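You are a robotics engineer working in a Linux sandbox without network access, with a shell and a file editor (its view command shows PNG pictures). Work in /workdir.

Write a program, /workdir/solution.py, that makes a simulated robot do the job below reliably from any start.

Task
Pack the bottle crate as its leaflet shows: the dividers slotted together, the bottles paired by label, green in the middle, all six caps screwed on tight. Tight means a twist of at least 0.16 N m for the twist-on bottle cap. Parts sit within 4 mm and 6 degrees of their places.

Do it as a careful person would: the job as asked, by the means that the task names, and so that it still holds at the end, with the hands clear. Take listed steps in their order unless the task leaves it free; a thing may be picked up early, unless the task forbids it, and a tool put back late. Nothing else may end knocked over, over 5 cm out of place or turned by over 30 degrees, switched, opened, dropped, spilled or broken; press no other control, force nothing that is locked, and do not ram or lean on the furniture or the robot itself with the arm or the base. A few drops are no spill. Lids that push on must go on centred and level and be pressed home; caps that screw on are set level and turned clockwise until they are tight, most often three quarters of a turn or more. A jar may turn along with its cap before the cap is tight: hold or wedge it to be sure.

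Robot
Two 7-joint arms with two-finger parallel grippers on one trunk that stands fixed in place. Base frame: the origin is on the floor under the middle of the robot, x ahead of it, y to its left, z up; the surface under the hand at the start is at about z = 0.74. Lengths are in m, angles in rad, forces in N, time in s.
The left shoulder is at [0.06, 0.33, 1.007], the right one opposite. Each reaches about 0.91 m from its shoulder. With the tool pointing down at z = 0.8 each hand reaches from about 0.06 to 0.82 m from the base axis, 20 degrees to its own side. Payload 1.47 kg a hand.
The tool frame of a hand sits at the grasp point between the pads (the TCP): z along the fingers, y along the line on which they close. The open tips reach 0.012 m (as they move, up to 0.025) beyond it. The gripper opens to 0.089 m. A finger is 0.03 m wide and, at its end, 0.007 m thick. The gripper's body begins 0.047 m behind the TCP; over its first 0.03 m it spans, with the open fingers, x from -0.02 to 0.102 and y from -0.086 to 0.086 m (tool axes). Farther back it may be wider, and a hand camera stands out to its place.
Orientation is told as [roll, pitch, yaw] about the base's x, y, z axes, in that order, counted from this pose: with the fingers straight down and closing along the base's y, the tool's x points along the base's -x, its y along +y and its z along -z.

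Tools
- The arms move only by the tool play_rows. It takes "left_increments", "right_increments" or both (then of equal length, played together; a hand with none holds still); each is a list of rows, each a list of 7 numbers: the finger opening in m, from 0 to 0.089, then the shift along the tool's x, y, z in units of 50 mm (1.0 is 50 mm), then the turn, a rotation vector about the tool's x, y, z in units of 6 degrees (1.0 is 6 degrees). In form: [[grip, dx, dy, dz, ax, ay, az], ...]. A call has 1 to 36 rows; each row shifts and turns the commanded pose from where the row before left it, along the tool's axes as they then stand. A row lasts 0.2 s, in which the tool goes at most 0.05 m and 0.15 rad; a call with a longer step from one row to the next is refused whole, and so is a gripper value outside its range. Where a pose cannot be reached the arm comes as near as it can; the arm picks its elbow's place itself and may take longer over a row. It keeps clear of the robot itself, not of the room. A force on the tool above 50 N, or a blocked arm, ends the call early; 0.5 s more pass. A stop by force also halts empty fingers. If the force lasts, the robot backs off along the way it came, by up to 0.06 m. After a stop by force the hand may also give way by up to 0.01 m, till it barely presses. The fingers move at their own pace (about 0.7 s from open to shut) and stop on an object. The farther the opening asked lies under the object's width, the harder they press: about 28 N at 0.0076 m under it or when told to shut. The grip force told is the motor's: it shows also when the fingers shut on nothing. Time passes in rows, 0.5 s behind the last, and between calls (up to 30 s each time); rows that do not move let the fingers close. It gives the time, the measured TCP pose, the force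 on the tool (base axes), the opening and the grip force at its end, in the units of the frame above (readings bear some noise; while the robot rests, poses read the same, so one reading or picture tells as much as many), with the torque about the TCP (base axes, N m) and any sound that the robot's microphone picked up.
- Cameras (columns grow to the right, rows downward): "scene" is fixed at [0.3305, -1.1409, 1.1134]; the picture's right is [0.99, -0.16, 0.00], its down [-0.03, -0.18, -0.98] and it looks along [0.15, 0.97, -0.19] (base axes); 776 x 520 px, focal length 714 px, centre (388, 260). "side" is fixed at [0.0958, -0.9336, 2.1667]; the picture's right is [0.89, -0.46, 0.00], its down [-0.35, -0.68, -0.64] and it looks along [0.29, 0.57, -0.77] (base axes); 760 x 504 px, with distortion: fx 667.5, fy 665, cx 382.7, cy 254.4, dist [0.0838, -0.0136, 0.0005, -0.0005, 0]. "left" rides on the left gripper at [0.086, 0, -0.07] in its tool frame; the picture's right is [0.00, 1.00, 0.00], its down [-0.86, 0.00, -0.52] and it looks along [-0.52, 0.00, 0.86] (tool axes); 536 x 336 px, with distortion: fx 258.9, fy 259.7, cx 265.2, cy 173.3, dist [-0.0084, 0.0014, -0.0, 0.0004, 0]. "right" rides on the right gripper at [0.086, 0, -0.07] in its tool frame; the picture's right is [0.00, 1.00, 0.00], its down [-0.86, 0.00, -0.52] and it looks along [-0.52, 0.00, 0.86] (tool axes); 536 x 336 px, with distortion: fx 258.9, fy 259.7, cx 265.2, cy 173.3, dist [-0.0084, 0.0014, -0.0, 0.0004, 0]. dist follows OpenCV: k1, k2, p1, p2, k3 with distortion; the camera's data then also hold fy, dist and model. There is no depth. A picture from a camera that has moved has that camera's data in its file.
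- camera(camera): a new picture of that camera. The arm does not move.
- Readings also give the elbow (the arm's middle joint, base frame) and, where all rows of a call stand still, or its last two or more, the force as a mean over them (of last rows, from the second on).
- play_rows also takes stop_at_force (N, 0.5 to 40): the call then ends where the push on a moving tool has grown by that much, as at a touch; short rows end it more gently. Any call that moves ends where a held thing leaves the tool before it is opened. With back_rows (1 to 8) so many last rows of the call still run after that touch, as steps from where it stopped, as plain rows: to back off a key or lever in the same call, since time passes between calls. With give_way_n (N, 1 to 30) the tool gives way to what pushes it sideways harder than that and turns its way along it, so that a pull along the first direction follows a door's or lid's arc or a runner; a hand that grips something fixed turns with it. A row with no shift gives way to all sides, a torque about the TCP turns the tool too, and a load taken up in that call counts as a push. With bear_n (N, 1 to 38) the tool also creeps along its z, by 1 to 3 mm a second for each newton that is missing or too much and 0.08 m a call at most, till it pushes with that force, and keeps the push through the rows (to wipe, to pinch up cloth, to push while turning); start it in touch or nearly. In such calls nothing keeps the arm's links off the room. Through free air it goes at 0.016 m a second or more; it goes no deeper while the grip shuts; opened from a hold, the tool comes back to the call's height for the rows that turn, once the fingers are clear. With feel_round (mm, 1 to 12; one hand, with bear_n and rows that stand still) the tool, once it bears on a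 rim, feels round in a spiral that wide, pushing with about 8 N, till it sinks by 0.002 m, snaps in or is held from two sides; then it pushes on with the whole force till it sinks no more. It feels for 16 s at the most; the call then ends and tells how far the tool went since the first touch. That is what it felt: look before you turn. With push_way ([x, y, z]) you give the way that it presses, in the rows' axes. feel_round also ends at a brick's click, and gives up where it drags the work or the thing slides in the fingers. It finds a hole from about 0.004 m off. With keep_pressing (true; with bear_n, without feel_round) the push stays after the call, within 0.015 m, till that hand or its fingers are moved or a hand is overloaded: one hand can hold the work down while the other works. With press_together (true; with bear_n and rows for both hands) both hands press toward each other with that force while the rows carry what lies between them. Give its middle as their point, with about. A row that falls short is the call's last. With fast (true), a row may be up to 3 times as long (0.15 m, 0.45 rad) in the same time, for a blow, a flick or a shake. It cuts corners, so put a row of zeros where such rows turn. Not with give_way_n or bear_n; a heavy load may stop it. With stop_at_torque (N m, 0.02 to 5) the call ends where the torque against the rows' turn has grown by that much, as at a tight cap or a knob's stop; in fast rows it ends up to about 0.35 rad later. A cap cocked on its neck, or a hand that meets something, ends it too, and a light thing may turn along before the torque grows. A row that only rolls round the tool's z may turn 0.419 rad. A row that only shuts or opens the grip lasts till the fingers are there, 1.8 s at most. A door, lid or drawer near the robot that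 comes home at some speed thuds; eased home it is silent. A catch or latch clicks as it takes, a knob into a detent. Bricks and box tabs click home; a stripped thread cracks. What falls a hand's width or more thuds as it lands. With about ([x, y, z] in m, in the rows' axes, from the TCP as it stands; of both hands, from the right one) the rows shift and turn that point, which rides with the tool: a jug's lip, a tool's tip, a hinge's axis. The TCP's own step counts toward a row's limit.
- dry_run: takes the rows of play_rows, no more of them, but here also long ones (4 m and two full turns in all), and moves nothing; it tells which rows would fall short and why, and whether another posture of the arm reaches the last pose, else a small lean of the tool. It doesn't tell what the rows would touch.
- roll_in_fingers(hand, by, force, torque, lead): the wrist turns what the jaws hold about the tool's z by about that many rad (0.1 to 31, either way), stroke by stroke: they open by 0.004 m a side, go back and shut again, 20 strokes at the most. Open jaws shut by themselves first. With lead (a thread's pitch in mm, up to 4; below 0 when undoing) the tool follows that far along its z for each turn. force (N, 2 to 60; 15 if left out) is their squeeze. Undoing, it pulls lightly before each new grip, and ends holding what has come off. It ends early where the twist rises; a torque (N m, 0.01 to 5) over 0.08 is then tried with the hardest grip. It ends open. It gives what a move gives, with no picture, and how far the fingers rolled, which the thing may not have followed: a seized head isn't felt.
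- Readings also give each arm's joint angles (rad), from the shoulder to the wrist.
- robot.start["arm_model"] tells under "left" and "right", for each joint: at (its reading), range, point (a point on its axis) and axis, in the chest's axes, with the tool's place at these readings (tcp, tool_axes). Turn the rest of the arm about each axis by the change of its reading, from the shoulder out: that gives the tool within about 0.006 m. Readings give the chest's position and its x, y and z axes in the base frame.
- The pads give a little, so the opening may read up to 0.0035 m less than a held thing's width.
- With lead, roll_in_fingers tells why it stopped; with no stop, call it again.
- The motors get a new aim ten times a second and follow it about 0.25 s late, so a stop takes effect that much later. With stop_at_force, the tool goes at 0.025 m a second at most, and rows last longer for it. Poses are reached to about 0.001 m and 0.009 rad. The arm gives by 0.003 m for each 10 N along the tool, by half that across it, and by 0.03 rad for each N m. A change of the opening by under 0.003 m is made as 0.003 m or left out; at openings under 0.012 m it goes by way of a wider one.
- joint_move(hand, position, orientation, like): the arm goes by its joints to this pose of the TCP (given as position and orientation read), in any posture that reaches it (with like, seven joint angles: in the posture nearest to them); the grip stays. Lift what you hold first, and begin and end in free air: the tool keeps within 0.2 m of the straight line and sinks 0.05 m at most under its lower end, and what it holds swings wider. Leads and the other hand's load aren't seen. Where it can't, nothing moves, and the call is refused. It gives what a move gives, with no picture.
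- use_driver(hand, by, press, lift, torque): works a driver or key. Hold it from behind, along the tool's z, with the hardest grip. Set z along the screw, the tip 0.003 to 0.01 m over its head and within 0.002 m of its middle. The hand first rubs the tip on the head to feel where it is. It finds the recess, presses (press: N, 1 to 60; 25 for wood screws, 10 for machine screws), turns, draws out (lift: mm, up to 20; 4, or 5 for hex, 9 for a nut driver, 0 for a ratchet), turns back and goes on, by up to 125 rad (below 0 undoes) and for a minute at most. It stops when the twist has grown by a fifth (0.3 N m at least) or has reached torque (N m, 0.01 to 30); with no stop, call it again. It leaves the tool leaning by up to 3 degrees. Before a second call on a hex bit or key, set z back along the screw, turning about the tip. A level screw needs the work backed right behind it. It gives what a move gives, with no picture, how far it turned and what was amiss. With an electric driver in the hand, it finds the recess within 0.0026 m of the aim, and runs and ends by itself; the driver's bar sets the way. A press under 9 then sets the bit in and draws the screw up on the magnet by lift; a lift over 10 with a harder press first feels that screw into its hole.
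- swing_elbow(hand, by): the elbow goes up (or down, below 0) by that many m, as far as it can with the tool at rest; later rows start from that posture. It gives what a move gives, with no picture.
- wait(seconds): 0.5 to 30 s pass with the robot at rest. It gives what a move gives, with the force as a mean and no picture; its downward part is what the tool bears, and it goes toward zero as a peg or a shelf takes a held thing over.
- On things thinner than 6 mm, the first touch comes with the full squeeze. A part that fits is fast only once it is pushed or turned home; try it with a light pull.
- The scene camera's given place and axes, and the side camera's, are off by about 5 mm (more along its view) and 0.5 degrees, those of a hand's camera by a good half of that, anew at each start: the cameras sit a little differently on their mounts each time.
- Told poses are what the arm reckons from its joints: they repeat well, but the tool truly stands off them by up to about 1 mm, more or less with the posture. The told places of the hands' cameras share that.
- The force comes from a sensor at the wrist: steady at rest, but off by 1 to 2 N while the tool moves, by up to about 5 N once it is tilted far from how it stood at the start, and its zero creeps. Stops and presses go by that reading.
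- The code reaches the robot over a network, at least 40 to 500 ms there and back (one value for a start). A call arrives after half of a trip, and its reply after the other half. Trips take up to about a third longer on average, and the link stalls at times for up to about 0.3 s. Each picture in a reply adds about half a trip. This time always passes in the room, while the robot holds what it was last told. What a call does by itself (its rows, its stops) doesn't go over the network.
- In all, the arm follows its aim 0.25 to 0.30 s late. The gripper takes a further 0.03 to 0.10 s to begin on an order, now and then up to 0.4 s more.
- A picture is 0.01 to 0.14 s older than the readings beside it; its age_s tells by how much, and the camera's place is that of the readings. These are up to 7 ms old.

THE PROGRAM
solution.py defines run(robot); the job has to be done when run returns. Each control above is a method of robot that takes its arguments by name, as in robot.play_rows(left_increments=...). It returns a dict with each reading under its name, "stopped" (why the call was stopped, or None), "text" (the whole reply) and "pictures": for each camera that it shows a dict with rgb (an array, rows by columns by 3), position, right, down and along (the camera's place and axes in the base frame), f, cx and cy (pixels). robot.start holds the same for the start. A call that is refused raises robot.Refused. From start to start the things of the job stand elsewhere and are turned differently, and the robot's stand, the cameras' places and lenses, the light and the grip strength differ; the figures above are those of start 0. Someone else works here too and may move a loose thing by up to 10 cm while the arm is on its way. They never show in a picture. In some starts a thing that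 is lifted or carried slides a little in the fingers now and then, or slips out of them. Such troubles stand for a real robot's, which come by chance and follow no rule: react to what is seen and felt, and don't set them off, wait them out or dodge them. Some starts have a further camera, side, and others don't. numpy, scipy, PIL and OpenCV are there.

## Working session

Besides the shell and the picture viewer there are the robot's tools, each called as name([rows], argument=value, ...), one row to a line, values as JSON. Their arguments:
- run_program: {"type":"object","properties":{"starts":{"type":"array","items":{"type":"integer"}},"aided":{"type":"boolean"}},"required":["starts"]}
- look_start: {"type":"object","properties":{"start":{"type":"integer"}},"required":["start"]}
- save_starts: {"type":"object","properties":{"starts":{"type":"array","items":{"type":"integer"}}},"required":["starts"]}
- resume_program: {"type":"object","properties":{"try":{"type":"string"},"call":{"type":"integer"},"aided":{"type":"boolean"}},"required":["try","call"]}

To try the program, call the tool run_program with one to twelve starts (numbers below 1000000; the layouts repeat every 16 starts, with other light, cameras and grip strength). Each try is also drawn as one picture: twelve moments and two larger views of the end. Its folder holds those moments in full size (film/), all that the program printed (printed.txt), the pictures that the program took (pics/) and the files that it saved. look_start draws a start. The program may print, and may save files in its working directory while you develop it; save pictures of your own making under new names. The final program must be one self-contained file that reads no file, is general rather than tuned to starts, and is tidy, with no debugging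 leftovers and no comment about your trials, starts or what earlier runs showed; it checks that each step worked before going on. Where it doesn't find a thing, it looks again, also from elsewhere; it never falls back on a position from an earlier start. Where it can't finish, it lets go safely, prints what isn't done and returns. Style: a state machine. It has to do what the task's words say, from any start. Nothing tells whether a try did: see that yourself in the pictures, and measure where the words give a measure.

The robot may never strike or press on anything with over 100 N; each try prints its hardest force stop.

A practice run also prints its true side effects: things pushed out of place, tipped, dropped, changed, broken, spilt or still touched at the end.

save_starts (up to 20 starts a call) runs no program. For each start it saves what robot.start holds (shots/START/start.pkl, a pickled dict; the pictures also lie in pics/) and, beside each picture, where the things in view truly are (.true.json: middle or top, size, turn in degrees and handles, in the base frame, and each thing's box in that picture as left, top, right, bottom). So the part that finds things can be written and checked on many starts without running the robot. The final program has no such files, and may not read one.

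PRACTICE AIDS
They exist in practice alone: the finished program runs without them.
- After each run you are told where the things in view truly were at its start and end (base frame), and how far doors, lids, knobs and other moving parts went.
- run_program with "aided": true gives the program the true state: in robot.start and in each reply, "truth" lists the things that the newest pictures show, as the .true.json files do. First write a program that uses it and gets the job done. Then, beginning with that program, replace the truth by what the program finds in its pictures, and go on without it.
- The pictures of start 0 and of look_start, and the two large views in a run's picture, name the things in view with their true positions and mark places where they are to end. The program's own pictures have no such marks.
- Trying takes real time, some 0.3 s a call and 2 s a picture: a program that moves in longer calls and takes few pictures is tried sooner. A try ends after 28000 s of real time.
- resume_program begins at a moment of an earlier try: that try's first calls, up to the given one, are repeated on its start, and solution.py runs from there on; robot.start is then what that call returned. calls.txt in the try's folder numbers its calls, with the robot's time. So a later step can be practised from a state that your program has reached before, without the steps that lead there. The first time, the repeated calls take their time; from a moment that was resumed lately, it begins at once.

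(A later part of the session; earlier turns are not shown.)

```bash
cd /workdir; sed -n 470,880p p_job.py
```

```text
            raise Trouble("the crate has not come to a workable place")
        return State.DECIDE

    # -------------------------------------------------------------- dividers

    def divider_grip(self, place, hold):
        arm, others = self.carrier() or self.right, [thing.solid() for thing in self.world.loose]
        return max((grip_pose(place, FLOOR, yaw, hold) for yaw in arm.yaws(place, place[2], np.pi)),
                   key=lambda pose: arm.rate(pose, 0.03, others))

    def grip_racked(self, slot, hold):
        arm, pose = self.right, self.divider_grip(self.world.slot(slot), hold)
        arm.opening = 0.028
        arm.travel(raised(pose, 0.06))
        reach_down(arm, pose)
        grasp(arm, RACK_SLOTS[slot])

    def draw_rack_near(self, distance):
        """Slide the rack toward the right shoulder by its nearest divider."""
        world, arm = self.world, self.right
        before, way = world.rack, heading(world.rack[2])
        way *= -np.sign(way @ heading(arm.bearing(world.rack)))
        nearest = min(world.racked, key=lambda slot: dist(world.slot(slot), arm.shoulder))
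        self.grip_racked(nearest, DIVIDER_HOLDS["long divider"])
        start = arm.pose.copy()
        arm.move(arm.at(start[:2] + distance * way), step=0.004, touch=12)
        world.rack = before + [*(arm.pose - start)[:2], 0]
        let_go(arm, "long divider")
        self.see_rack(self.look_down(arm, world.rack, TRAVEL_Z))
        if dist(before, world.rack) < 0.002:
            raise Trouble("the rack does not come within reach")

    def take_divider(self):
        world, arm = self.world, self.use(self.right, to_carry=True)
        slot = world.racked[0]
        hold = DIVIDER_HOLDS[RACK_SLOTS[slot]]
        self.see_rack(self.look_down(arm, world.rack, TRAVEL_Z))
        while (spare := arm.spare(raised(self.divider_grip(world.slot(slot), hold), 0.035))) < 0:
            self.draw_rack_near(0.006 - spare)
        world.racked.remove(slot)
        world.gripped = world.fitted + 1
        self.grip_racked(slot, hold)
        lift(arm, RACK_SLOTS[slot], hold)
        arm.move(raised(arm.pose, 0.018), step=0.009)
        return State.FIT_DIVIDER

    def edge_grip(self, arms):
        """The hand, pose and opening for a pinch across the dropped divider: the best, or after setbacks the next."""
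        place, half = self.world.dropped, DIVIDERS[self.world.next_divider()] / 2 - 0.008
        solids = [solid for solid in self.world.solids() if gaps(place[:3], [solid]) < 0.2]
        opening = max(DIVIDER_H * abs(np.sin(place[5])) + 0.01, 0.02)
        sag = -0.008 if np.cos(place[5]) > UPRIGHT else DIVIDER_H / 2 * abs(np.cos(place[5]))
        pinched, options = lattice([-0.015, 0, 0.015], np.linspace(-opening, opening, 17) / 2, [0.005]), []
        for arm, along, lean, sign in product(arms, np.linspace(-half, half, 9), (0, -0.35, 0.35), (1, -1)):
            tips, pitch = toppled(place, [along, 0, DIVIDER_H / 2]) - [0, 0, sag], sign * place[4] + lean
            for yaw in arm.yaws(tips, place[3] + np.pi * (sign < 0)):
                pose = np.array([*(tips - tip_reach(opening) * tool_axes(yaw, pitch)[:, 2]), yaw, pitch])
                room, spare = gaps(hand_points(raised(pose, 0.003), opening), solids).min(), arm.spare(pose) - 0.004
                rate = min(room + 0.002, spare, 0.006) - 0.02 * abs(along) - 0.008 * abs(lean)
                if rate > -0.015 and gaps(pinched @ tool_axes(yaw, pitch).T + pose[:3], solids).min() > 0:
                    options.append((rate, arm, pose, min(opening + 2 * max(-spare, 0), OPEN)))
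        if not options:
            raise Trouble("no hand can get at the dropped divider")
        return sorted(options, key=lambda option: -option[0])[max(self.setbacks() - 2, 0) % len(options)][1:]

    def pick_divider_up(self):
        """Pinch a dropped divider's long edges.  One that leans steeply stands up between the fingers."""
        world, kind = self.world, self.world.next_divider()
        arm = self.use(self.edge_grip(self.arms)[0], to_carry=True)
        views = [self.look_down(arm, world.dropped, TRAVEL_Z, turn) for turn in (-1.0, 1.0)]
        views.append(self.look_down(arm, world.dropped[:2] - [0.09, 0], TRAVEL_Z))
        world.note_divider(find_dropped(views, replace(world, dropped=None)))
        if world.dropped is None:
            return State.TAKE_DIVIDER
        _, pose, arm.opening = self.edge_grip([arm])
        arm.travel(raised(pose, 0.08))
        arm.settle(arm.in_reach(raised(pose, 0.07)))
        arm.land(pose, 4)
        if arm.pose[2] > pose[2] + 0.004 + DIVIDER_H / 2 * np.cos(world.dropped[5]) ** 4:
            raise Trouble("the fingers met something on their way down")
        arm.move(raised(arm.pose, 0.002))
        width, place, world.dropped = arm.jaws(0), world.dropped, None
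        if has(arm, kind) and np.cos(place[5]) > 0:
            arm.jaws(0.012)
            arm.move(arm.at(z=pose[2] + 0.038 * (np.cos(place[5]) <= UPRIGHT)), step=0.01)
            grasp(arm, kind)
            lift(arm, kind, np.array([(place[:3] - pose[:3]) @ arm.aim[1][:, 0], DIVIDER_H + 0.002, pose[4]]))
        elif width > 0.8 * DIVIDER_H:
            self.pass_divider(arm, kind, place)
        else:
            raise Trouble("the fingers did not get the dropped divider")
        return State.FIT_DIVIDER

    def pass_divider(self, giver, kind, place):
        """Bring a divider, pinched by its edges at this place, level into the other hand, top edge first."""
        taker, (tool, axes), origin = self.other(giver), giver.frame(), giver.pose.copy()
        middle = (place[:3] - tool) @ axes * [1, 0, 1]
        handles = middle + (toppled(place, lattice([-0.038, 0.038], [0], [DIVIDER_H + 0.002])) - place[:3]) @ axes
        along = handles[1] - handles[0]
        meeting = np.array([0.52, 0.06 * giver.side, 1.02, np.pi / 2 * taker.side, np.pi / 2])
        turn = giver.yaws(meeting, np.pi * (handles[0, 1] * taker.side < 0))[0], np.arctan(along[2] / along[0])
        middle, *handles = np.vstack([middle, handles]) @ tool_axes(*turn).T
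        handle = min(handles, key=lambda point: abs(abs(point[0]) - 0.08))
        offer = np.array([*(meeting[:3] - handle), *turn])
        giver.move(raised(giver.pose, 0.015), step=0.003)
        giver.travel(offer + [0, 0.05 * giver.side, 0, 0, 0])
        taker.face_inward()
        taker.opening = 0.036
        taker.settle(meeting)
        taker.roll(np.pi / 2 * giver.side, 0.3)
        if giver.blocked(offer, 5) or taker.jaws(0) < DIVIDER_T / 2:
            draw_back(taker)
            taker.park()
            giver.travel(raised(origin, 0.08))
            giver.land(origin, 4)
            raise Trouble("the other hand did not get the divider")
        taker.load, taker.hold = kind, np.array([(middle - handle) @ taker.aim[1][:, 0], DIVIDER_H + 0.002, 0])
        giver.jaws(OPEN)
        giver.move(raised(giver.pose, 0.06), step=0.015)
        giver.park()
        grasp(taker, kind)
        taker.park()

    def stand_divider(self, place, see, narrow=False):
        """Lower the carried divider into the grooves at place(), and let go once it stands on their floor.

        Narrow grooves are felt for.  A divider held by its end slides the last of the way, as the fingers meet the rim.
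        """
        arm = self.carrier()
        for nudge in NUDGES:
            self.see_hold(arm)
            self.home_in(arm, lambda: backed(raised(self.divider_grip(place(), arm.hold), 0.16), -0.035), see)
            pose = self.divider_grip(place(), arm.hold)
            pose[:2] = placed([*pose[:2], pose[3]], 0.0015 * nudge)
            if arm.spare(raised(pose, 0.035)) < 0:
                raise Trouble("the divider's grooves are out of reach")
            arm.move(raised(pose, 0.16))
            arm.settle(raised(pose, 0.078))
            off = arm.land(pose, 7)
            if narrow and 0.008 < off < 0.03:
                arm.play([[0] * 6] * 3, bear_n=5, feel_round=3)
                arm.adopt()
                off = arm.pose[2] - pose[2]
            still_has(arm, arm.load)
            if off < (0.038 if DIVIDERS[arm.load] / 2 - abs(arm.hold[0]) < 0.022 else 0.008):
                let_go(arm, arm.load)
                return
            arm.move(raised(pose, 0.08), step=0.01)
        raise Trouble("the divider does not go into its grooves")

    def divider_seated(self):
        """Press on the next seat with shut fingers: is a divider's top edge there, at its proper height?"""
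        arm, world = self.use(self.right), self.world
        pose = self.divider_grip(world.seat(world.fitted), (0.028 if world.fitted else 0, DIVIDER_H + 0.024, 0))
        arm.opening = 0.002
        (arm.move if dist(arm.pose, pose) < 0.01 else arm.travel)(raised(pose, 0.02))
        arm.jaws(0.002)
        seated = bool(arm.land(pose, 5, step=0.004) < 0.0035)
        arm.opening = 0.016
        arm.move(raised(pose, 0.03))
        return seated

    def fit_divider(self):
        world = self.world
        self.stand_divider(lambda: world.seat(world.fitted), self.see_crate)
        if not self.divider_seated():
            raise Trouble("the divider is not felt in its grooves")
        world.fitted += 1
        return State.DECIDE

    # -------------------------------------------------------------- bottles

    def take_bottle(self):
        world = self.world
        cell = world.next_cell()
        bottle = world.nearest(LABELS[cell[0]], self.left.shoulder)[0]
        self.take(self.left, bottle, Thing(bottle.kind, world.middle(cell), FLOOR))
        return State.PLACE_BOTTLE

    def place_bottle(self):
        world, arm = self.world, self.left
        cell = world.next_cell()

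        def grip():
            pose = best_grip(arm, Thing(arm.load, world.middle(cell), FLOOR), arm.hold, world.solids())
            if pose is None:
                raise Trouble(f"the left hand cannot get at cell {cell}")
            return pose

        # A hand that leans far hides the crate, except from over its near end.
        back = (cell[0] + 1) * CELL if arm.hold[2] > 0.7 else 0
        for nudge in NUDGES:
            self.home_in(arm, lambda: backed(raised(grip(), 0.165), back), self.see_crate)
            still_has(arm, arm.load)
            pose = grip_pose(placed([*world.middle(cell), arm.pose[3]], 0.003 * nudge), FLOOR, arm.pose[3], arm.hold)
            arm.settle(raised(pose, 0.16))
            arm.move(raised(pose, 0.1), step=0.015)
            if arm.land(pose, 6) < 0.025:
                break
            arm.move(raised(pose, 0.1), step=0.015)
            self.see_hold(arm)
        else:
            raise Trouble("the bottle does not go into its cell")
        return self.leave_in_cell(arm, cell, Stage.BOTTLE)

    def leave_in_cell(self, arm, cell, stage):
        """Let go of the bottle or the cap, and see that it sits where it should."""
        kind = arm.load
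        let_go(arm, kind)
        arm.opening = OPEN
        arm.move(raised(arm.pose, 0.055))
        fit_top([self.eyes.view(arm)], self.world, cell, stage).require(0.38, f"{name_of(kind)} in cell {cell}")
        self.world.stage[cell] = stage
        return State.DECIDE

    # -------------------------------------------------------------- caps

    def take_cap(self):
        """Take a cap that the right hand can grip squarely; if there is none, move one to a free place."""
        world, arm = self.world, self.right
        caps = np.roll(world.nearest("cap", world.crate), -(self.setbacks() // 2))
        for hold in CAP_HOLDS[:2]:
            for cap in caps:
                if cap.flat() and best_grip(arm, cap, hold, world.solids(but=cap)) is not None:
                    self.take(arm, cap)
                    return State.START_CAP
        for cap in caps:
            if any(best_hold(a, [cap], world.solids(but=cap)) is not None for a in self.arms):
                self.shift(cap)
                return State.DECIDE
        raise Trouble("no cap lies where a hand can get at it")

    def turn_cap_over(self):
        """Pass the cap to the other hand, which takes it from the opposite side with crossed fingers."""
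        giver = self.carrier()
        taker = self.other(giver)

        def facing(arm):
            return backed([0.52, 0.12 * giver.side, 1.02, np.pi / 2 * arm.side, np.pi / 2], arm.hold[1] - CAP_H / 2)

        giver.face_inward()
        taker.face_inward()
        taker.opening, taker.hold = 0.056, CAP_HOLDS[0]
        taker.settle(facing(taker))
        taker.roll(np.pi / 2 * giver.side, 0.3)
        giver.settle(backed(facing(giver), 0.03))
        if giver.blocked(facing(giver), 6):
            raise Trouble("the cap met the other hand's fingers")
        grasp(taker, "cap")
        giver.load, taker.load = None, "cap"
        giver.jaws(0.056)
        draw_back(giver)
        still_has(taker, "cap")
        taker.park()
        return State.START_CAP

    def start_cap(self):
        """Set the cap level on a neck and run it down its thread."""
        world, arm = self.world, self.use(self.carrier())
        cell = world.next_cell()
        over = np.array([*world.middle(cell), 0.995, arm.easy_yaw(world.middle(cell)) + EASY_ROLL, 0])
        for nudge in NUDGES:
            arm.travel(over)
            still_has(arm, "cap")
            view = self.see_cap(arm)
            if np.any(np.abs(arm.hold - CAP_HOLDS[0]) > (0.003, 0.008, 0.1)):
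                raise Trouble("the cap has slid in the fingers")
            mouth = placed([*self.see_top([view], cell), over[3]], 0.002 * nudge)
            pose = grip_pose(mouth, CAP_BASE, over[3], (0, arm.hold[1], 0))
            arm.settle(raised(pose, 0.026))
            if arm.land(pose, 4, step=0.003) < 0.0075:
                break
            arm.move(raised(arm.pose, 0.03), step=0.01)
            if upturned(view, arm.hold):
                return State.TURN_CAP_OVER
        else:
            if self.setbacks() % 2:
                return State.TURN_CAP_OVER
            raise Trouble("the cap does not go over the neck")
        if not level(self.see_cap(arm), arm.hold):
            raise Trouble("the cap has tipped on the neck")
        arm.roll(2 * EASY_ROLL, 0.3, bear_n=5, stop_at_torque=0.25)
        return self.leave_in_cell(arm, cell, Stage.CAPPED)

    def tighten_cap(self):
        """One hand holds a bottle by its shoulder from the side, the other turns its cap from above."""
        world = self.world
        cell = max(world.cells(Stage.CAPPED), key=lambda c: c[1])
        holder, turner = self.arms[::cell[1]]
        if turner.sideways() or turner.strained():
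            turner.park()
        if not holder.sideways() or holder.strained():
            holder.face_inward()
        outward = world.crate[2] + cell[1] * np.pi / 2
        away = outward + turner.side * 2 * np.pi
        last, first = np.clip([away - 0.65, away + 0.65], *turner.yaw_range(world.middle(cell)))
        turner.opening = OPEN
        turner.travel([*world.middle(cell), 0.995, first, 0])
        top = self.see_top([self.eyes.view(turner)], cell)

        def beside(xy, distance):
            return grip_pose(xy, FLOOR, outward, (distance, NECK_H - 0.0015, np.pi / 2))

        holder.opening = 0.054
        outside = beside(top, 0.11)
        holder.move(raised(outside, max(holder.pose[2] - outside[2], 0)), outside)
        holder.settle(beside(top, 0.065))
        if holder.blocked(beside(top, 0.014), 10):
            raise Trouble("the holding fingers met something")
        grasp(holder, "shoulder")
        holder.move(beside(world.middle(cell), 0.014))
        grip = grip_pose(self.see_top([self.eyes.view(turner)], cell), CAP_BASE + 0.0015, first, CAP_HOLDS[0])
        turner.opening = 0.05
        reach_down(turner, grip)
        for _ in range(10):
            grasp(turner, "cap")
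            if (twist := self.stroke(turner, first - last)) >= TIGHT_TWIST:
                break
            turner.jaws(0.05)
            turner.adopt()
            turner.move(grip)
        else:
            raise Trouble("the cap does not get tight")
        world.stage[cell] = Stage.TIGHT
        print(f"A {LABELS[cell[0]]} bottle's cap is tight, at {twist:.2f} N m.")
        let_go(turner, "cap")
        holder.jaws(0.054)
        draw_back(holder)
        return State.DECIDE

    @staticmethod
    def stroke(arm, angle):
        """Turn the gripped cap until it resists, then creep on; return the twist measured at rest."""
        slack = arm.twist()
        arm.roll(angle - 0.2, 0.05, stop_at_torque=TIGHT_TWIST + 0.06)
        for _ in range(5):
            arm.roll(0.04, 0.02)
            twist = arm.twist() - slack
            if twist >= TIGHT_TWIST:
                break
        return twist

    # -------------------------------------------------------------- ending

    def centre(self, cell, top):
        """Lift a capped bottle a little and stand it in the middle of its cell."""
        world, arm = self.world, self.right
        grip = grip_pose(top, CAP_BASE, arm.yaws(top, world.crate[2] + np.pi / 4, np.pi / 2)[0], CAP_HOLDS[0])
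        arm.opening = 0.052
        arm.travel(raised(grip, 0.04))
        reach_down(arm, grip)
        grasp(arm, "cap")
        arm.move(raised(grip, 0.006), step=0.004)
        arm.settle(arm.at(world.middle(cell)))
        arm.move(arm.at(z=grip[2] - 0.002), step=0.003, touch=5)
        let_go(arm, "cap")

    def inspect(self):
        """Measure each capped bottle against its cell, and put right those that are off."""
        world, arm = self.world, self.right
        arm.park()
        for limit in (0.0018, 0.0022, 0.0025, 0.003):
            views = [self.look_down(self.use(arm), placed(world.crate, [0.07 * end, 0]), 1.0, 0.5 * end)
                     for end in (-1, 1)]
            self.see_crate(*views)
            tops = {cell: self.see_top(views, cell) for cell in CELLS}
            astray = [cell for cell in CELLS if dist(tops[cell], world.middle(cell)) > limit]
            if not astray:
                return State.DONE
            for cell in astray:
                self.centre(cell, tops[cell])
        raise Trouble("a bottle does not stay in the middle of its cell")

    def clear_hands(self):
        """Let go of all that is not being carried, and take both hands up and away."""
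        for arm in sorted(self.arms, key=lambda a: a.pose[4]):
            if arm.load and not has(arm, arm.load):
                arm.load = None
            if has(arm, "crate"):
                arm.move(arm.at(z=CRATE_GRIP_Z - 0.002), step=0.005, touch=6)
            if arm.opening == 0 and not arm.load:
                arm.jaws(min(arm.reading("grip_width") + 0.012, OPEN))
            if arm.sideways():
                draw_back(arm)
            arm.park()

    def recover(self):
        world = self.world
        self.clear_hands()
        if self.divider_astray():
            world.fitted += self.divider_seated()
            world.note_divider(None)
        return State.SURVEY

    def finish(self, done):
        for step in (self.clear_hands, self.put_down, self.clear_hands):
            try:
                step()
            except (Trouble, self.robot.Refused) as trouble:
                print(f"While clearing the hands: {trouble}")
        if done:
            print("The crate is packed and all six caps are tight.")
            return
        stages = self.world.stage.values()
        print(f"Not done: {len(SEATS) - self.world.fitted} dividers to fit, "
              f"{sum(s < Stage.BOTTLE for s in stages)} bottles to place, "
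              f"{sum(s < Stage.TIGHT for s in stages)} caps to screw tight, and the last check.")


def run(robot):
    Job(robot).run()
```

```bash
cd /workdir; cat p_vision.py
```

```text
# ------------------------------------------------------------------ pictures

# Middle hue, half width of the hue (degrees) and least saturation.
COLOURS = {"wood": (27, 11, 0.27), "light wood": (30, 11, 0.27), "gold": (47, 10, 0.42), "red": (2, 14, 0.35),
           "green": (135, 35, 0.28), "blue": (222, 22, 0.36), "vivid": (0, 200, 0.27)}


class View:
    """A picture of a hand camera, rid of its colour cast.  A cast that is not yet known is read off the grey table."""

    def __init__(self, picture, frame, opening, load, mount, cast):
        self.picture, self.frame, self.load = picture, frame, load
        rgb = cv2.GaussianBlur(np.asarray(picture["rgb"], np.float32), (0, 0), 0.9)
        self.remount(mount)
        self.blind = np.zeros(rgb.shape[:2], np.float32)
        fingers = [side * finger for finger in finger_parts(opening) for side in ([1, 1, 1], [1, -1, 1])]
        self.blind = self.cover([finger @ frame[1].T + frame[0] for finger in fingers])
        self.cast = self.table_colour(rgb) if cast is None else cast
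        self.rgb = rgb / self.cast * np.float32(110 / max(rgb.mean(), 1))
        self.masks = {}

    def table_colour(self, rgb):
        pixels = self.project(lattice(np.arange(0.42, 0.8, 0.01), np.arange(-0.3, 0.4, 0.01), [TABLE]))[None]
        colours = sample(rgb, pixels)[sample(self.blind, pixels, 1.0) < 0.5] + 1
        return np.median(colours / colours.mean(1, keepdims=True), 0)

    def remount(self, mount):
        """Apply a correction of the camera's place and turn, given in the tool's axes."""
        picture, tool = self.picture, self.frame[1]
        self.place = picture["position"] + tool @ mount[:3]
        self.axes = Rotation.from_rotvec(tool @ mount[3:]).as_matrix() @ np.transpose(
            [picture["right"], picture["down"], picture["along"]])

    def project(self, points):
        picture = self.picture
        seen_from = (points - self.place) @ self.axes
        x, y = np.moveaxis(np.clip(seen_from[..., :2] / np.maximum(seen_from[..., 2:], 0.01), -3, 3), -1, 0)
        k1, k2, p1, p2 = picture["dist"][:4] if picture.get("dist") is not None else (0, 0, 0, 0)
        r2 = np.minimum(x * x + y * y, 2)
        gain = 1 + k1 * r2 + k2 * r2 ** 2
        x, y = x * gain + 2 * p1 * x * y + p2 * (r2 + 2 * x * x), y * gain + 2 * p2 * x * y + p1 * (r2 + 2 * y * y)
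        return np.stack([x * picture["f"] + picture["cx"], y * picture.get("fy", picture["f"]) + picture["cy"]], -1)

    def mask(self, colour):
        """From 0 to 1, how well each pixel has the colour."""
        if colour not in self.masks:
            hue, saturation, value = cv2.split(cv2.cvtColor(self.rgb, cv2.COLOR_RGB2HSV))
            middle, half, least = COLOURS[colour]
            self.masks[colour] = (np.clip((half - np.abs(wrap(hue - middle, 360))) / 6 + 0.5, 0, 1)
                                  * np.clip((saturation * value / (value + 5) - least) / 0.16 + 0.5, 0, 1))
            if colour == "light wood":
                self.masks[colour] *= np.clip(value / 110 - 0.6, 0, 1)
        return self.masks[colour]

    def cover(self, parts):
        """1 on and around the fingers and these convex parts, else 0."""
        image = self.blind.copy()
        for part in parts:
            hull = cv2.convexHull(np.int32(np.round(self.project(part))))
            cv2.fillConvexPoly(image, hull, 1)
            cv2.polylines(image, [hull], True, 1, 5)
        return image


def sample(image, pixels, outside=0.0):
    return cv2.remap(image, np.float32(pixels), None, cv2.INTER_LINEAR, borderValue=outside)


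class Eyes:
    """The hand cameras, with the corrections of their mounts and colours."""

    def __init__(self, robot):
        self.robot = robot
        self.mounts, self.casts = {}, {}

    def view(self, arm):
        picture = self.robot.camera(camera=arm.name)["pictures"][arm.name]
        load = [in_hand(arm.frame())(arm.hold, part) for part in parts_of(arm.load)] if arm.load else []
        view = View(picture, arm.frame(), float(arm.reading("grip_width")), load,
                    self.mounts.get(arm.name, np.zeros(6)), self.casts.get(arm.name))
        self.casts[arm.name] = view.cast
        return view


# ------------------------------------------------------------------ shapes and their outlines

@dataclass
class Shape:
    """Convex parts of one colour, in a frame at the middle of the thing's base."""
    parts: list
    colour: str
    mouth: bool = False
    label: bool = False


def box(half, low, high, x=0.0):
    return lattice([x - half[0], x + half[0]], [-half[1], half[1]], [low, high])


def circle(radius, height, count=40):
    return np.c_[radius * heading(np.arange(count) * 2 * np.pi / count).T, np.full(count, height)]


CRATE = Shape([box(CRATE_HALF, 0, RIM - TABLE)], "wood")
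CRATE_FLOOR = lattice(np.linspace(-1, 1, 11), np.linspace(-1, 1, 9), [0]) * [*CRATE_HALF, 0]
CAP = Shape([np.vstack([circle(CAP_R, 0), circle(CAP_R, CAP_H - 0.0012), circle(CAP_R - 0.0012, CAP_H)])], "gold")
MOUTH = Shape([], "vivid", mouth=True)
BOTTLE_PARTS = [np.vstack([circle(BOTTLE_R, 0), circle(BOTTLE_R, BODY_H), circle(NECK_R, NECK_H)]),
                np.vstack([circle(NECK_R, NECK_H), circle(NECK_R, BOTTLE_H)])]


def shape_of(kind):
    if kind == "cap":
        return CAP
    if kind in DIVIDERS:
        return Shape([box((DIVIDERS[kind] / 2, DIVIDER_T / 2), 0, DIVIDER_H)], "wood")
    return Shape([np.vstack([circle(BOTTLE_R, h) for h in LABEL_H])], kind, mouth=True, label=True)


def parts_of(kind):
    return BOTTLE_PARTS if kind in LABELS.values() else shape_of(kind).parts


def rack_shape(racked):
    dividers = [box((DIVIDER_T / 2, DIVIDERS[RACK_SLOTS[slot]] / 2), WALL, WALL + DIVIDER_H, slot * RACK_PITCH)
                for slot in racked]
    return Shape([box(RACK_HALF, 0, WALL), *dividers], "wood")


def standing(base):
    """Maps a shape's points to the base frame, for a place (x, y) or (x, y, yaw) at this height."""
    return lambda place, points: placed(np.append(place, 0), points) + [0, 0, base]


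def lying(values, points):
    """Maps a cap's points to the base frame, for its place, base and tilt."""
    middle = np.array([0, 0, CAP_H / 2])
    return Rotation.from_rotvec([*values[3:], 0]).apply(points - middle) + middle + values[:3]


def toppled(values, points):
    """Maps a dropped divider's points to the base frame, for its place."""
    return Rotation.from_euler("ZYX", values[3:]).apply(np.subtract(points, [0, 0, DIVIDER_H / 2])) + values[:3]


def in_hand(frame):
    """Maps a shape's points to the base frame, for a hold."""
    return lambda hold, points: (points - [hold[0], 0, hold[1]]) @ tool_axes(0, hold[2]) @ frame[1].T + frame[0]


def scenery(world, *but):
    """The convex parts of all that is known to stand about; but may name "crate", "rack" and loose things."""
    things = [(t.xy, t.base, parts_of(t.kind)) for t in world.loose if t not in but]
    if "rack" not in but and world.rack is not None:
        things.append((world.rack, TABLE, rack_shape(world.racked).parts))
    if "crate" not in but and world.crate is not None:
        things.append((world.crate, TABLE, CRATE.parts))
    things += [(world.middle(cell), FLOOR, BOTTLE_PARTS) for cell in CELLS if world.stage[cell] >= Stage.BOTTLE]
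    things += [(world.middle(cell), CAP_BASE, CAP.parts) for cell in CELLS if world.stage[cell] >= Stage.CAPPED]
    dropped = [] if world.dropped is None else [toppled(world.dropped, *parts_of(world.next_divider()))]
    return dropped + [standing(base)(place, part) for place, base, parts in things for part in parts]


def across(tangents):
    normals = tangents[:, ::-1] * [1, -1]
    return normals / np.maximum(np.linalg.norm(normals, axis=1, keepdims=True), 1e-9)


def outline(view, shape, put):
    """Points on the lines that a shape shows, their outward normals in the picture, and which are on a mouth."""
    groups = []
    pixels = [np.float32(view.project(put(part))) for part in shape.parts]
    corners = [cv2.convexHull(p, returnPoints=False)[:, 0] for p in pixels]
    for index, (part, p, first) in enumerate(zip(shape.parts, pixels, corners)):
        second = np.roll(first, -1)
        ends = np.r_[0, np.cumsum(np.linalg.norm(p[second] - p[first], axis=1))]
        along = np.interp(np.arange(1, ends[-1] - 1e-3, 3), ends, np.arange(len(ends)))
        side, share = along.astype(int), (along % 1)[:, None]
        points = part[first[side]] * (1 - share) + part[second[side]] * share
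        normals = across(p[second[side]] - p[first[side]]) * np.sign(cv2.contourArea(p[first], True))
        beyond = view.project(put(points)) + 3 * normals
        free = np.ones(len(points), bool)
        for other in set(range(len(pixels))) - {index}:
            hull = pixels[other][corners[other]]
            free &= np.array([cv2.pointPolygonTest(hull, tuple(b), False) < 0 for b in beyond], bool)
        if shape.label:
            eye = view.place - put(np.zeros(3))
            free &= points[:, 2] < LABEL_H[1] - 0.001
            free &= dist(eye, (0, 0)) > 0.045
        groups.append((points[free], normals[free], False))
    rings = (shape.label, BOTTLE_R, LABEL_H[1], False), (shape.mouth, MOUTH_R, BOTTLE_H, True)
    for wanted, radius, height, is_mouth in rings:
        if wanted:
            points = circle(radius, height, 72)
            there = put(points)
            p = view.project(there)
            normals = across(np.roll(p, -1, 0) - np.roll(p, 1, 0))
            facing = np.sum((there - there.mean(0)) * (view.place - there), 1) / radius
            shown = is_mouth | (facing > 0.08 * np.linalg.norm(view.place - there, axis=1))
            groups.append((points[shown], normals[shown], is_mouth))
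    return (np.vstack([g[0] for g in groups]), np.vstack([g[1] for g in groups]),
            np.concatenate([np.full(len(g[0]), g[2]) for g in groups]))


def evidence(view, shape, put, hidden, reach):
    """For the visible points of an outline: how much each half pixel along the normal looks like that line."""
    points, normals, on_mouth = outline(view, shape, put)
    pixels = view.project(put(points))
    if len(points):
        shown = sample(hidden, pixels[:, None] + [[-4], [4]] * normals[:, None], 1.0).max(1) < 0.5
        points, normals, on_mouth, pixels = points[shown], normals[shown], on_mouth[shown], pixels[shown]
    if not len(points):
        return points, normals, np.zeros((0, 4 * reach + 1))
    line = pixels[:, None] + np.arange(-2 * reach - 11, 2 * reach + 12)[:, None] / 2 * normals[:, None]
    rgb, inside = sample(view.rgb, line), sample(view.mask(shape.colour), line)
    known = sample(hidden, line, 1.0) < 0.5

    def shifted(values, by):
        return values[:, 11 + by:values.shape[1] - 11 + by]

    step = np.linalg.norm(shifted(rgb, 1) - shifted(rgb, -1), axis=2)
    step *= np.clip(2 * (np.maximum(shifted(inside, -4), shifted(inside, -7)) - shifted(inside, 7)), 0, 1)
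    pale = rgb[..., 2] + 0.5 * (rgb[..., 1] - rgb[..., 0])
    lip = min(LIP * view.picture["f"] / np.linalg.norm(put(points[-1]) - view.place), 7)
    pale = cv2.blur(pale, (int(lip / 2) * 2 + 1, 1))
    rises = [shifted(pale, 0) - shifted(pale, side * int(lip + 3.5)) for side in (-1, 1)]
    ridge = np.maximum(sum(rises) / 2, 0) * np.clip(np.minimum(*rises) / 4 + 0.5, 0, 1)
    return points, normals, np.where(on_mouth[:, None], ridge, step) * (shifted(known, 4) & shifted(known, -4))


def slopes(function, values):
    """The derivatives of an array-valued function by each of its arguments, along a new last axis."""
    base = function(values)
    return np.stack([(function(values + 1e-5 * unit) - base) / 1e-5 for unit in np.eye(len(values))], -1)


def measure(views, shape, put, values, hidden, reach):
    """The evidence of all views, and how many pixels each point moves along its normal with each value."""
    strengths, moves = [], []
    for view, covered in zip(views, hidden):
        points, normals, strength = evidence(view, shape, lambda p: put(values, p), covered, reach)
        strengths.append(strength)
        moves.append(slopes(lambda v: np.sum(view.project(put(v, points)) * normals, 1), values))
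    return np.vstack(strengths), np.vstack(moves)


def peaks(strength):
    """Offset in pixels, and weight, of the best line near the middle of each profile."""
    offsets = (np.arange(strength.shape[1]) - strength.shape[1] // 2) / 2
    left, middle, right = strength[:, :-2], strength[:, 1:-1], strength[:, 2:]
    merit = middle * (middle >= left) * (middle > right) / (1 + (offsets[1:-1] / 2) ** 2)
    pick = np.arange(len(strength)), merit.argmax(1)
    bend = np.maximum(2 * middle[pick] - left[pick] - right[pick], 1e-6)
    fine = np.clip((right[pick] - left[pick]) / bend / 4, -0.25, 0.25)
    return offsets[1:-1][pick[1]] + fine, (merit[pick] > 0) * middle[pick] ** 2 / (middle[pick] ** 2 + 9)


def solve(moves, offsets, weights, lag, spread, tolerance):
    """One robust least-squares step, drawn back toward the first guess (lag away, known to spread)."""
    prior, change = np.diag(1 / np.square(spread)), np.zeros(len(lag))
    for _ in range(4):
        kept = weights / (1 + ((offsets - moves @ change) / tolerance) ** 2) ** 2
        normal = moves.T @ (kept[:, None] * moves) + prior
        change = np.linalg.solve(normal, moves.T @ (kept * offsets) - prior @ lag)
    return change, np.sqrt(np.diag(np.linalg.inv(normal)))


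@dataclass
class Fit:
    """The values found, the share of the outline that the pictures bear out, and each value's uncertainty."""
    values: np.ndarray
    support: float
    doubt: np.ndarray

    def require(self, support, what):
        if self.support < support or self.doubt[:2].max() > 0.002:
            raise Trouble(f"the {what} is not seen")
        return self.values


def fit(views, shape, put, guess, spread, others=(), held=False):
    """Find the values near the guess for which the shape's outline lies on the lines in the views."""
    hidden = [view.blind if held else view.cover([*others, *view.load]) for view in views]
    values, spread = np.array(guess, float), np.array(spread)
    moves = measure(views, shape, put, values, hidden, 1)[1]
    if len(moves) < 15:
        return Fit(values, 0.0, spread)
    widths = np.percentile(np.abs(moves), 90, axis=0) * spread
    reach = int(min(np.linalg.norm(widths), 60)) + 2
    strength, moves = measure(views, shape, put, values, hidden, reach)
    crests = (strength >= cv2.dilate(strength, np.ones((1, 5)))) * strength / (strength + 5)
    votes = cv2.GaussianBlur(np.pad(crests, ((0, 0), (8, 8))), (15, 1), 2.2)
    finest = 14 if len(values) < 5 else 1
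    tries = lattice(*(np.linspace(-s, s, 2 * int(min(w / 1.5, finest)) + 3) for s, w in zip(spread, widths)))
    rows = np.arange(0, len(moves), 1 + len(moves) // 300)
    columns = np.clip(np.float32(2 * tries) @ np.float32(moves[rows].T) + 2 * reach + 8.5, 0, votes.shape[1] - 1)
    score = votes[rows, columns.astype(np.int32)].sum(1)
    values += tries[np.argmax(score * (1 - 0.03 * np.sum((tries / spread) ** 2, 1)))]
    for tolerance in (3, 2, 1.5, 1.5):
        strength, moves = measure(views, shape, put, values, hidden, 3)
        offsets, weights = peaks(strength)
        change, doubt = solve(moves, offsets, weights, values - guess, spread / 2, tolerance)
        values += change
    return Fit(values, np.sum((weights > 0.5) & (np.abs(offsets - moves @ change) < 1.2)) / (len(moves) + 5), doubt)


# ------------------------------------------------------------------ finding things

def candidates(views, colour, solids, heights, yaws, count, others=()):
    """Rough places of a thing: its cross-sections are matched against maps of its colour at their heights."""
    step = 0.004
    axes = np.arange(0.16, 1.12, step), np.arange(-0.64, 0.76, step)
    ground = lattice(*axes).reshape(len(axes[0]), len(axes[1]), 2)
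    total, watchers = np.zeros((2, len(heights), *ground.shape[:2]), np.float32)
    for view in views:
        shown = 1 - view.cover([*others, *view.load])
        for layer, z in enumerate(heights):
            pixels = view.project(np.dstack([ground, np.full(ground.shape[:2], z)]))
            total[layer] += sample(view.mask(colour) * shown, pixels)
            watchers[layer] += sample(shown, pixels)
    maps = total / (watchers + 0.3)
    half = int((max(np.hypot(s[0], s[1]) + np.hypot(s[3], s[4]) + s[5] for s in solids) + 0.024) / step)
    patch = lattice(*[np.arange(-half, half + 1) * step] * 2, [0]).reshape(2 * half + 1, -1, 3)
    scores = np.zeros((len(yaws), *ground.shape[:2]))
    for score, yaw in zip(scores, yaws):
        for plan, z in zip(maps, heights):
            gap = gaps(within((0, 0, yaw), patch), [solid for solid in solids if solid[-1] > z])
            inner, outer = gap <= 0, (gap > 0.008) & (gap < 0.024)
            score += cv2.filter2D(plan, -1, np.float32(inner / inner.sum() - outer / outer.sum()))
    best, found = scores.max(0), []
    for _ in range(count):
        at = np.unravel_index(best.argmax(), best.shape)
        if best[at] < 0.04 * len(heights):
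            break
        found.append(np.array([*ground[at], yaws[scores[:, at[0], at[1]].argmax()]]))
        best[np.linalg.norm(ground - ground[at], axis=2) < 0.03] = 0
    return found


def fit_crate(views, world, spread=(0.014, 0.014, 0.08)):
    return fit(views, CRATE, standing(TABLE), world.crate, spread, scenery(world, "crate"))


def fit_rack(views, world):
    shape = rack_shape(world.racked)
    return fit(views, shape, standing(TABLE), world.rack, (0.015, 0.015, 0.12), scenery(world, "rack"))


def fit_thing(views, world, thing, spread):
    if thing.flat():
        others = scenery(world, thing) if thing.kind == "cap" else ()
        return fit(views, shape_of(thing.kind), standing(TABLE), thing.xy, (spread, spread), others)
    return fit(views, CAP, lambda xy, points: lying([*xy, thing.base, *thing.tilt], points),
               thing.xy, (spread, spread), scenery(world, thing, "rack"))


def fit_fallen(views, world, cap):
    """The place, base and tilt of a cap that may lie in any way."""
    tilts = [angle * heading(k * np.pi / 4) for angle, count in ((0, 1), (0.6, 8), (1.4, 4)) for k in range(count)]
    spread, others = (0.008, 0.008, 0.008, 0.3, 0.3), scenery(world, cap, "rack")
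    return max((fit(views, CAP, lying, [*cap.xy, cap.base, *tilt], spread, others) for tilt in tilts),
               key=lambda one: one.support)


def fit_top(views, world, cell, stage):
    """The mouth, or the cap, of the bottle in a cell."""
    shape, base = (CAP, CAP_BASE) if stage >= Stage.CAPPED else (MOUTH, FLOOR)
    return fit(views, shape, standing(base), world.middle(cell), (0.008, 0.008))


def fit_hold(view, frame, kind, hold):
    return fit([view], shape_of(kind), in_hand(frame), hold, (0.008, 0.008, 0.12), held=True)


def upturned(view, hold):
    """Whether a held cap shows its open side: a bright far rim above a shaded inner wall."""
    inner, rim = (in_hand(view.frame)(hold, circle(radius, CAP_H)[np.arange(-6, 7)]) for radius in (0.016, 0.018))
    brightness = np.log(sample(view.rgb, view.project(np.stack([inner, rim])))[..., :2].mean(2) + 3)
    return np.median(brightness[1] - brightness[0]) > 0.26


def level(view, hold):
    """Whether a held cap's top edge glints at the height where a level cap has it."""
    arcs = np.stack([circle(CAP_R, CAP_H + rise)[17:24] for rise in np.linspace(-0.007, 0.008, 16)])
    brightness = np.log(sample(view.rgb, view.project(in_hand(view.frame)(hold, arcs)))[..., :2].mean((1, 2)) + 3)
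    return np.max(brightness[3:-3] - np.maximum(brightness[:-6], brightness[6:])) > 0.17


def best_of(fits, support, count=1):
    """The places of the best supported fits that lie apart."""
    places = []
    for one in sorted(fits, key=lambda f: -f.support):
        if one.support > support and all(dist(one.values, place) > 0.035 for place in places):
            places.append(one.values)
    return places[:count]


def nearest_views(views, xy, count):
    return sorted(views, key=lambda view: dist(view.place, xy))[:count]


def find_crate(views, world, support):
    yaws = np.radians(np.arange(-90, 90, 6))
    colour = "wood" if max(world.stage.values()) == Stage.EMPTY else "vivid"
    guesses = candidates(views, colour, [block((0, 0, 0), CRATE_HALF, RIM)], [TABLE, RIM - 0.001], yaws, 6)
    fits = [fit_crate(views, replace(world, crate=guess)) for guess in guesses]
    return next(iter(best_of(fits, support)), None)


def find_rack(views, world, yaws):
    """The rack's place, with a yaw within an eighth of a turn of one of these."""
    guesses = candidates(views, "wood", [block((0, 0, 0), RACK_HALF, RIM)], [FLOOR],
                         yaws[0] + np.radians(np.arange(-45, 45, 6)), 3, scenery(world))
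    fits = [fit_rack(views, replace(world, rack=guess + [0, 0, yaw - yaws[0]])) for guess in guesses for yaw in yaws]
    return next(iter(best_of(fits, 0.5)), None)


def cap_candidates(views, base, count, others):
    return candidates(views, "gold", [post((0, 0), CAP_R, RIM)], [base + CAP_H / 2], [0], count, others)


def find_loose(views, world, kind, count):
    """Up to count caps, or bottles of one colour, that stand on the table clear of all that is known."""
    if kind == "cap":
        guesses = cap_candidates(views, TABLE, count + 3, scenery(world))
    else:
        guesses = candidates(views, kind, [post((0, 0), BOTTLE_R, RIM)], TABLE + np.array([0.03, 0.05, 0.07]), [0], 10)
    fits = [fit_thing(views, world, Thing(kind, guess[:2]), 0.008 if kind == "cap" else 0.024) for guess in guesses]
    fits = [one for one in fits if gaps(np.append(one.values, 0), world.solids()) > 0.012]
    return [Thing(kind, xy) for xy in best_of(fits, 0.48 if kind == "cap" else 0.35, count)]


def find_fallen(views, world):
    """A list of the most likely cap that lies tilted or on top of something, if there is one.

    Its base is taken a little low, as a bright open rim draws the fit upward.
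    """
    guesses = [Thing("cap", guess[:2], base) for base in (TABLE + 0.008, TABLE + 0.022)
               for guess in cap_candidates(views, base, 2, scenery(world, "rack"))]
    fits = [fit_fallen(nearest_views(views, cap.xy, 5), world, cap) for cap in guesses]
    return [Thing("cap", values[:2], max(values[2] - 0.003, TABLE), tuple(values[3:]))
            for values in best_of([one for one in fits if -0.003 < one.values[2] - TABLE < 0.04], 0.58)]


def slit_contrast(views, kind, values):
    """How clearly a dropped divider shows slits where it should have them, if it lies at this place."""
    slits, low = ((-CELL / 2, CELL / 2), 0.6) if kind == "long divider" else ((0,), 0.1)
    lines = [lattice(np.add(slits, aside), [0], DIVIDER_H * np.linspace(low, low + 0.3, 5))
             for aside in np.linspace(-0.009, 0.009, 13)]
    contrasts = []
    for view in views:
        profile = sample(view.rgb, view.project(np.stack([toppled(values, line) for line in lines])))[..., 0]
        contrasts.append(np.median(1 - (profile[4:-4].min(0) + 1) / (profile[[0, -1]].min(0) + 1)))
    return max(contrasts)


def fit_dropped(views, world, guess):
    """A divider's place near the guess.  Its face is lighter than the rack only where it is turned up to the light."""
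    board = Shape(parts_of(world.next_divider()), "wood" if np.cos(guess[5]) > UPRIGHT else "light wood")
    others = scenery(replace(world, loose=[]), "rack")
    return fit(views, board, toppled, guess, (0.008, 0.008, 0.008, 0.1, 0.2, 0.3), others)


def dropped_guesses(views, world):
    """Rough places of a dropped divider, in groups that differ only in their roll."""
    length, home = DIVIDERS[world.next_divider()], list(RACK_SLOTS)[world.fitted]

    def search(colour, half, heights, others):
        guesses = candidates(views, colour, [block((0, 0, 0), (length / 2, half), RIM)], np.add(TABLE, heights),
                             np.radians(np.arange(0, 180, 6)), 6, others)
        return [guess for guess in guesses
                if any(dist(guess, place) < 0.25 and guess[0] < place[0] + 0.11 for place in (world.rack, world.crate))]

    for x, y, yaw in search("wood", 0.004, [0.002, DIVIDER_H - 0.002], scenery(world)):
        yield [[x, y, TABLE + DIVIDER_H / 2, yaw, 0, roll] for roll in (-0.2, 0, 0.2)]
    beside = [world.slot(home + aside) for aside in (-0.55, 0.55)]
    for height, half, slants in (0.006, 0.025, (0, 0.6)), (0.022, 0.025, (0, 0.6)), (0.042, 0.01, (0, 1.0, 1.5)):
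        rolls = np.pi / 2 + np.union1d(slants, np.negative(slants))
        for x, y, yaw in search("light wood", half, [height], scenery(world, "rack")) + beside:
            yield [[x, y, TABLE + height, yaw, 0, roll] for roll in rolls]


def find_dropped(views, world):
    """The place of the next divider if it lies, leans or stands anywhere but in its slot of the rack, else None."""
    slots, found = [np.insert(world.slot(slot), 2, FLOOR + DIVIDER_H / 2) for slot in RACK_SLOTS], []

    def in_slot(one):
        return any(np.linalg.norm(slot[:3] - one.values[:3]) < 0.009 for slot in slots)

    racked = fit_dropped(nearest_views(views, world.rack, 4), world, [*slots[world.fitted], 0, 0])
    least = max(racked.support * in_slot(racked) + 0.06, 0.42)
    for guesses in dropped_guesses(views, world):
        near = nearest_views(views, guesses[0], 4)
        best = max((fit_dropped(near, world, guess) for guess in guesses), key=lambda one: one.support)
        best = fit_dropped(near, world, best.values)
        if best.support < least or in_slot(best):
            continue
        for values in (best.values, best.values * [1, 1, 1, 1, -1, -1] + [0, 0, 0, np.pi, 0, np.pi]):
            contrast = 0.2 if np.cos(values[5]) > UPRIGHT else slit_contrast(near, world.next_divider(), values)
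            if contrast > 0.13:
                found.append(Fit(values, best.support + min(contrast, 0.2) + 0.1 * contrast, best.doubt))
    return next(iter(best_of(found, 0.72)), None)


def fit_mount(views, crate):
    """The correction of a camera's mount that makes its views of the crate agree.  They are left corrected."""
    put, matches = standing(TABLE), []

    def floating(values, points):
        return standing(TABLE + values[3])(values[:3], points)

    for view in views:
        own = fit([view], CRATE, floating, [*crate, 0], (0.018, 0.018, 0.05, 0.006))
        if own.support > 0.55:
            points, normals, strength = evidence(view, CRATE, lambda p: floating(own.values, p), view.blind, 3)
            offsets, weights = peaks(strength)
            lines = np.sum(view.project(floating(own.values, points)) * normals, 1) + offsets
            matches.append((view, points, normals, lines, weights))
    if len(matches) < 5:
        raise Trouble("the crate is not seen from all round")

    def misses(values):
        """Values: the crate's place, the mount, and by how many pixels outlines look too large."""
        for view in views:
            view.remount(values[3:9])
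        return np.concatenate([np.sum(view.project(put(values[:3], points)) * normals, 1) + values[9] - lines
                               for view, points, normals, lines, _ in matches])

    guess = np.r_[crate, np.zeros(7)]
    spread = np.r_[0.01, 0.01, 0.1, [0.003] * 3, [0.005] * 3, 0.5]
    values, weights = guess.copy(), np.concatenate([match[-1] for match in matches])
    for tolerance in (30, 3, 1.5, 1):
        values += solve(slopes(misses, values), -misses(values), weights, values - guess, spread, tolerance)[0]
    if np.average(np.abs(misses(values)) < 1.2, weights=weights) < 0.8:
        raise Trouble("the pictures of the crate do not agree")
    return values[3:9]
```

```bash
cd /workdir; ls runs | tail -14; ls runs/*4014* runs/*4014*/film; ls runs/*4014*/pics | wc -l; cat runs/*4014*/printed.txt; cat pm.py; cat ev.py
```

```text
030_start3014
030_start3015
031_start4008
031_start4009
031_start4010
031_start4011
031_start4012
031_start4013
031_start4014
031_start4015
031_start4016
031_start4017
031_start4018
031_start4019
runs/031_start4014:
calls.txt
film
film.png
pics
printed.txt
solution.py

runs/031_start4014/film:
00_0s.png
01_37s.png
02_80s.png
03_104s.png
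04_147s.png
05_208s.png
06_302s.png
07_424s.png
08_607s.png
09_713s.png
10_851s.png
11_957s.png
222
FIT_DIVIDER: stopped in row 13 (right hand): the held thing left the tool; the commanded pose is now the measured one
PICK_DIVIDER_UP: the fingers met something on their way down
PICK_DIVIDER_UP: the fingers met something on their way down
PICK_DIVIDER_UP: the fingers met something on their way down
PICK_DIVIDER_UP: the fingers met something on their way down
PICK_DIVIDER_UP: the fingers met something on their way down
PICK_DIVIDER_UP: the fingers met something on their way down
FIT_DIVIDER: the short divider in the fingers is not seen
FIT_DIVIDER: the short divider in the fingers is not seen
FIT_DIVIDER: the short divider in the fingers is not seen
Not done: 1 dividers to fit, 6 bottles to place, 6 caps to screw tight, and the last check.
import sys,cv2,glob,numpy as np
# pm.py run cols x0 x1 y0 y1 scale n...
d=sys.argv[1]; cols,x0,x1,y0,y1=map(int,sys.argv[2:7]); sc=float(sys.argv[7]); ims=[]
for n in sys.argv[8:]:
    im=cv2.resize(cv2.imread(glob.glob(f'runs/{d}/pics/{int(n):03d}_*.png')[0])[y0:y1,x0:x1],None,fx=sc,fy=sc,interpolation=cv2.INTER_CUBIC); cv2.putText(im,n,(2,12),0,0.45,(0,255,255)); ims.append(im)
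ims+=[ims[0]*0]*(-len(ims)%cols); cv2.imwrite('pics/m.png',np.vstack([np.hstack(ims[i:i+cols]) for i in range(0,len(ims),cols)]))
import sys,os,time,copy; from data import *
exec(open('p_core.py').read()+open('p_vision.py').read())
np.set_printoptions(precision=2,suppress=True,linewidth=200)
RUNS=[d for d in sorted(os.listdir('runs')) if os.path.exists(f'runs/{d}/views.pkl')]
KIND={'ripe mango bottle':'red','green mango bottle':'green','mango milk bottle':'blue','twist-on bottle cap':'cap'}
def frame(v,h=None):
    h=h or v['cam']; r,p,y=v['read'][h+'_orientation']; return np.array(v['read'][h+'_position']),tool_axes(y,p,r)
MOUNTS=pickle.load(open('mounts.pkl','rb')) if os.path.exists('mounts.pkl') else {}
@functools.cache
def cast_of(run,cam):
    v=[v for v in views(run) if v['cam']==cam][0]; return View(dict(v['pic'],rgb=rgb(v)),frame(v),v['read'][cam+'_grip_width'],(),np.zeros(6),None).cast
def mk(v,cal=True,load=()): return View(dict(v['pic'],rgb=rgb(v)),frame(v),v['read'][v['cam']+'_grip_width'],load,(MOUNTS[v['run'],v['cam']] if (v['run'],v['cam']) in MOUNTS else views(v['run'])[-1]['mounts'][v['cam']]) if cal else np.zeros(6),cast_of(v['run'],v['cam']))
def world(v):
    w=v['world']; return World(crate=w['crate'],rack=w['rack'],racked=w['racked'],fitted=w['fitted'],loose=[Thing(k,xy) for k,xy in w['loose']],stage={k:Stage(s) for k,s in w['stage'].items()})
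def draw(view,shape,put,values,others=(),sc=2,crop=None):
    im=cv2.resize(view.picture['rgb'],None,fx=sc,fy=sc,interpolation=cv2.INTER_CUBIC)[...,::-1].copy(); hid=view.cover(others)
    cs,_=cv2.findContours(np.uint8(hid>0),cv2.RETR_LIST,cv2.CHAIN_APPROX_SIMPLE); cv2.drawContours(im,[c*sc for c in cs],-1,(255,255,0),1)
    pts,n,st=evidence(view,shape,lambda p:put(values,p),hid,3); o,w=peaks(st); P=view.project(put(values,pts))
    for p,oo,ww in zip(P,o,w): cv2.circle(im,tuple(int(x) for x in (p+.5)*sc),1,(0,255,0) if ww>.5 and abs(oo)<1.2 else (0,0,255),-1)
    if crop:
        c=(P.mean(0) if len(P) else np.array([268,168]))*sc; im=cv2.getRectSubPix(im,(crop,crop),(float(c[0]),float(c[1])))
    return im
def sheet(ims,cols,out='pics/m.png'):
    ims=list(ims)+[ims[0]*0]*(-len(ims)%cols); cv2.imwrite(out,np.vstack([np.hstack(ims[i:i+cols]) for i in range(0,len(ims),cols)]))
def label(im,t): cv2.putText(im,t,(2,12),0,0.42,(0,255,255)); return im
import json
def raw(run,n,opening=0.089,mount=np.zeros(6),load=()):
    f=glob.glob(f'runs/{run}/pics/{n:03d}_*.png')[0]; cam=f.split('_')[-1][:-4]; j=json.load(open(f[:-4]+'.json')); j['rgb']=cv2.imread(f)[...,::-1].copy()
    C=np.transpose([j['right'],j['down'],j['along']]); s,c=np.sin(CAMERA_TILT),np.cos(CAMERA_TILT)
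    R=C@np.array([[0,1,0],[-c,0,-s],[-s,0,c]]); P=np.array(j['position'])-R@[0.086,0,-0.07]
    first=min(int(g.split('/')[-1][:3]) for g in glob.glob(f'runs/{run}/pics/*_{cam}.png') if '/000_' not in g)
    return View(j,(P,R),opening,load,mount,None if n==first else raw(run,first).cast)
```

```bash
cd /workdir; cat runs/*4019*/printed.txt; grep -n -i -E "slip|left the|thud|leaves" runs/*4019*/calls.txt runs/*4014*/calls.txt | cut -c1-300; head -5 runs/*4014*/calls.txt
```

```text
START_CAP: stopped in row 16 (right hand): the held thing left the tool; the commanded pose is now the measured one
A cap is out of sight; it will be looked for again when it is needed.
A red bottle's cap is tight, at 0.26 N m.
A green bottle's cap is tight, at 0.29 N m.
A red bottle's cap is tight, at 0.30 N m.
A green bottle's cap is tight, at 0.28 N m.
A blue bottle's cap is tight, at 0.34 N m.
TAKE_CAP: no cap lies where a hand can get at it
A cap is out of sight; it will be looked for again when it is needed.
TAKE_CAP: no cap lies where a hand can get at it
A cap is out of sight; it will be looked for again when it is needed.
TAKE_CAP: no cap lies where a hand can get at it
A cap is out of sight; it will be looked for again when it is needed.
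TAKE_CAP: no cap lies where a hand can get at it
A cap is out of sight; it will be looked for again when it is needed.
TAKE_CAP: no cap lies where a hand can get at it
A cap is out of sight; it will be looked for again when it is needed.
TAKE_CAP: no cap lies where a hand can get at it
A cap is out of sight; it will be looked for again when it is needed.
TAKE_CAP: no cap lies where a hand can get at it
A cap is out of sight; it will be looked for again when it is needed.
TAKE_CAP: no cap lies where a hand can get at it
A cap is out of sight; it will be looked for again when it is needed.
TAKE_CAP: no cap lies where a hand can get at it
A cap is out of sight; it will be looked for again when it is needed.
TAKE_CAP: no cap lies where a hand can get at it
Not done: 0 dividers to fit, 0 bottles to place, 1 caps to screw tight, and the last check.
1 2.9 s joint_move
2 5.4 s joint_move
3 7.7 s play_rows
4 7.8 s camera
5 10.8 s play_rows
```

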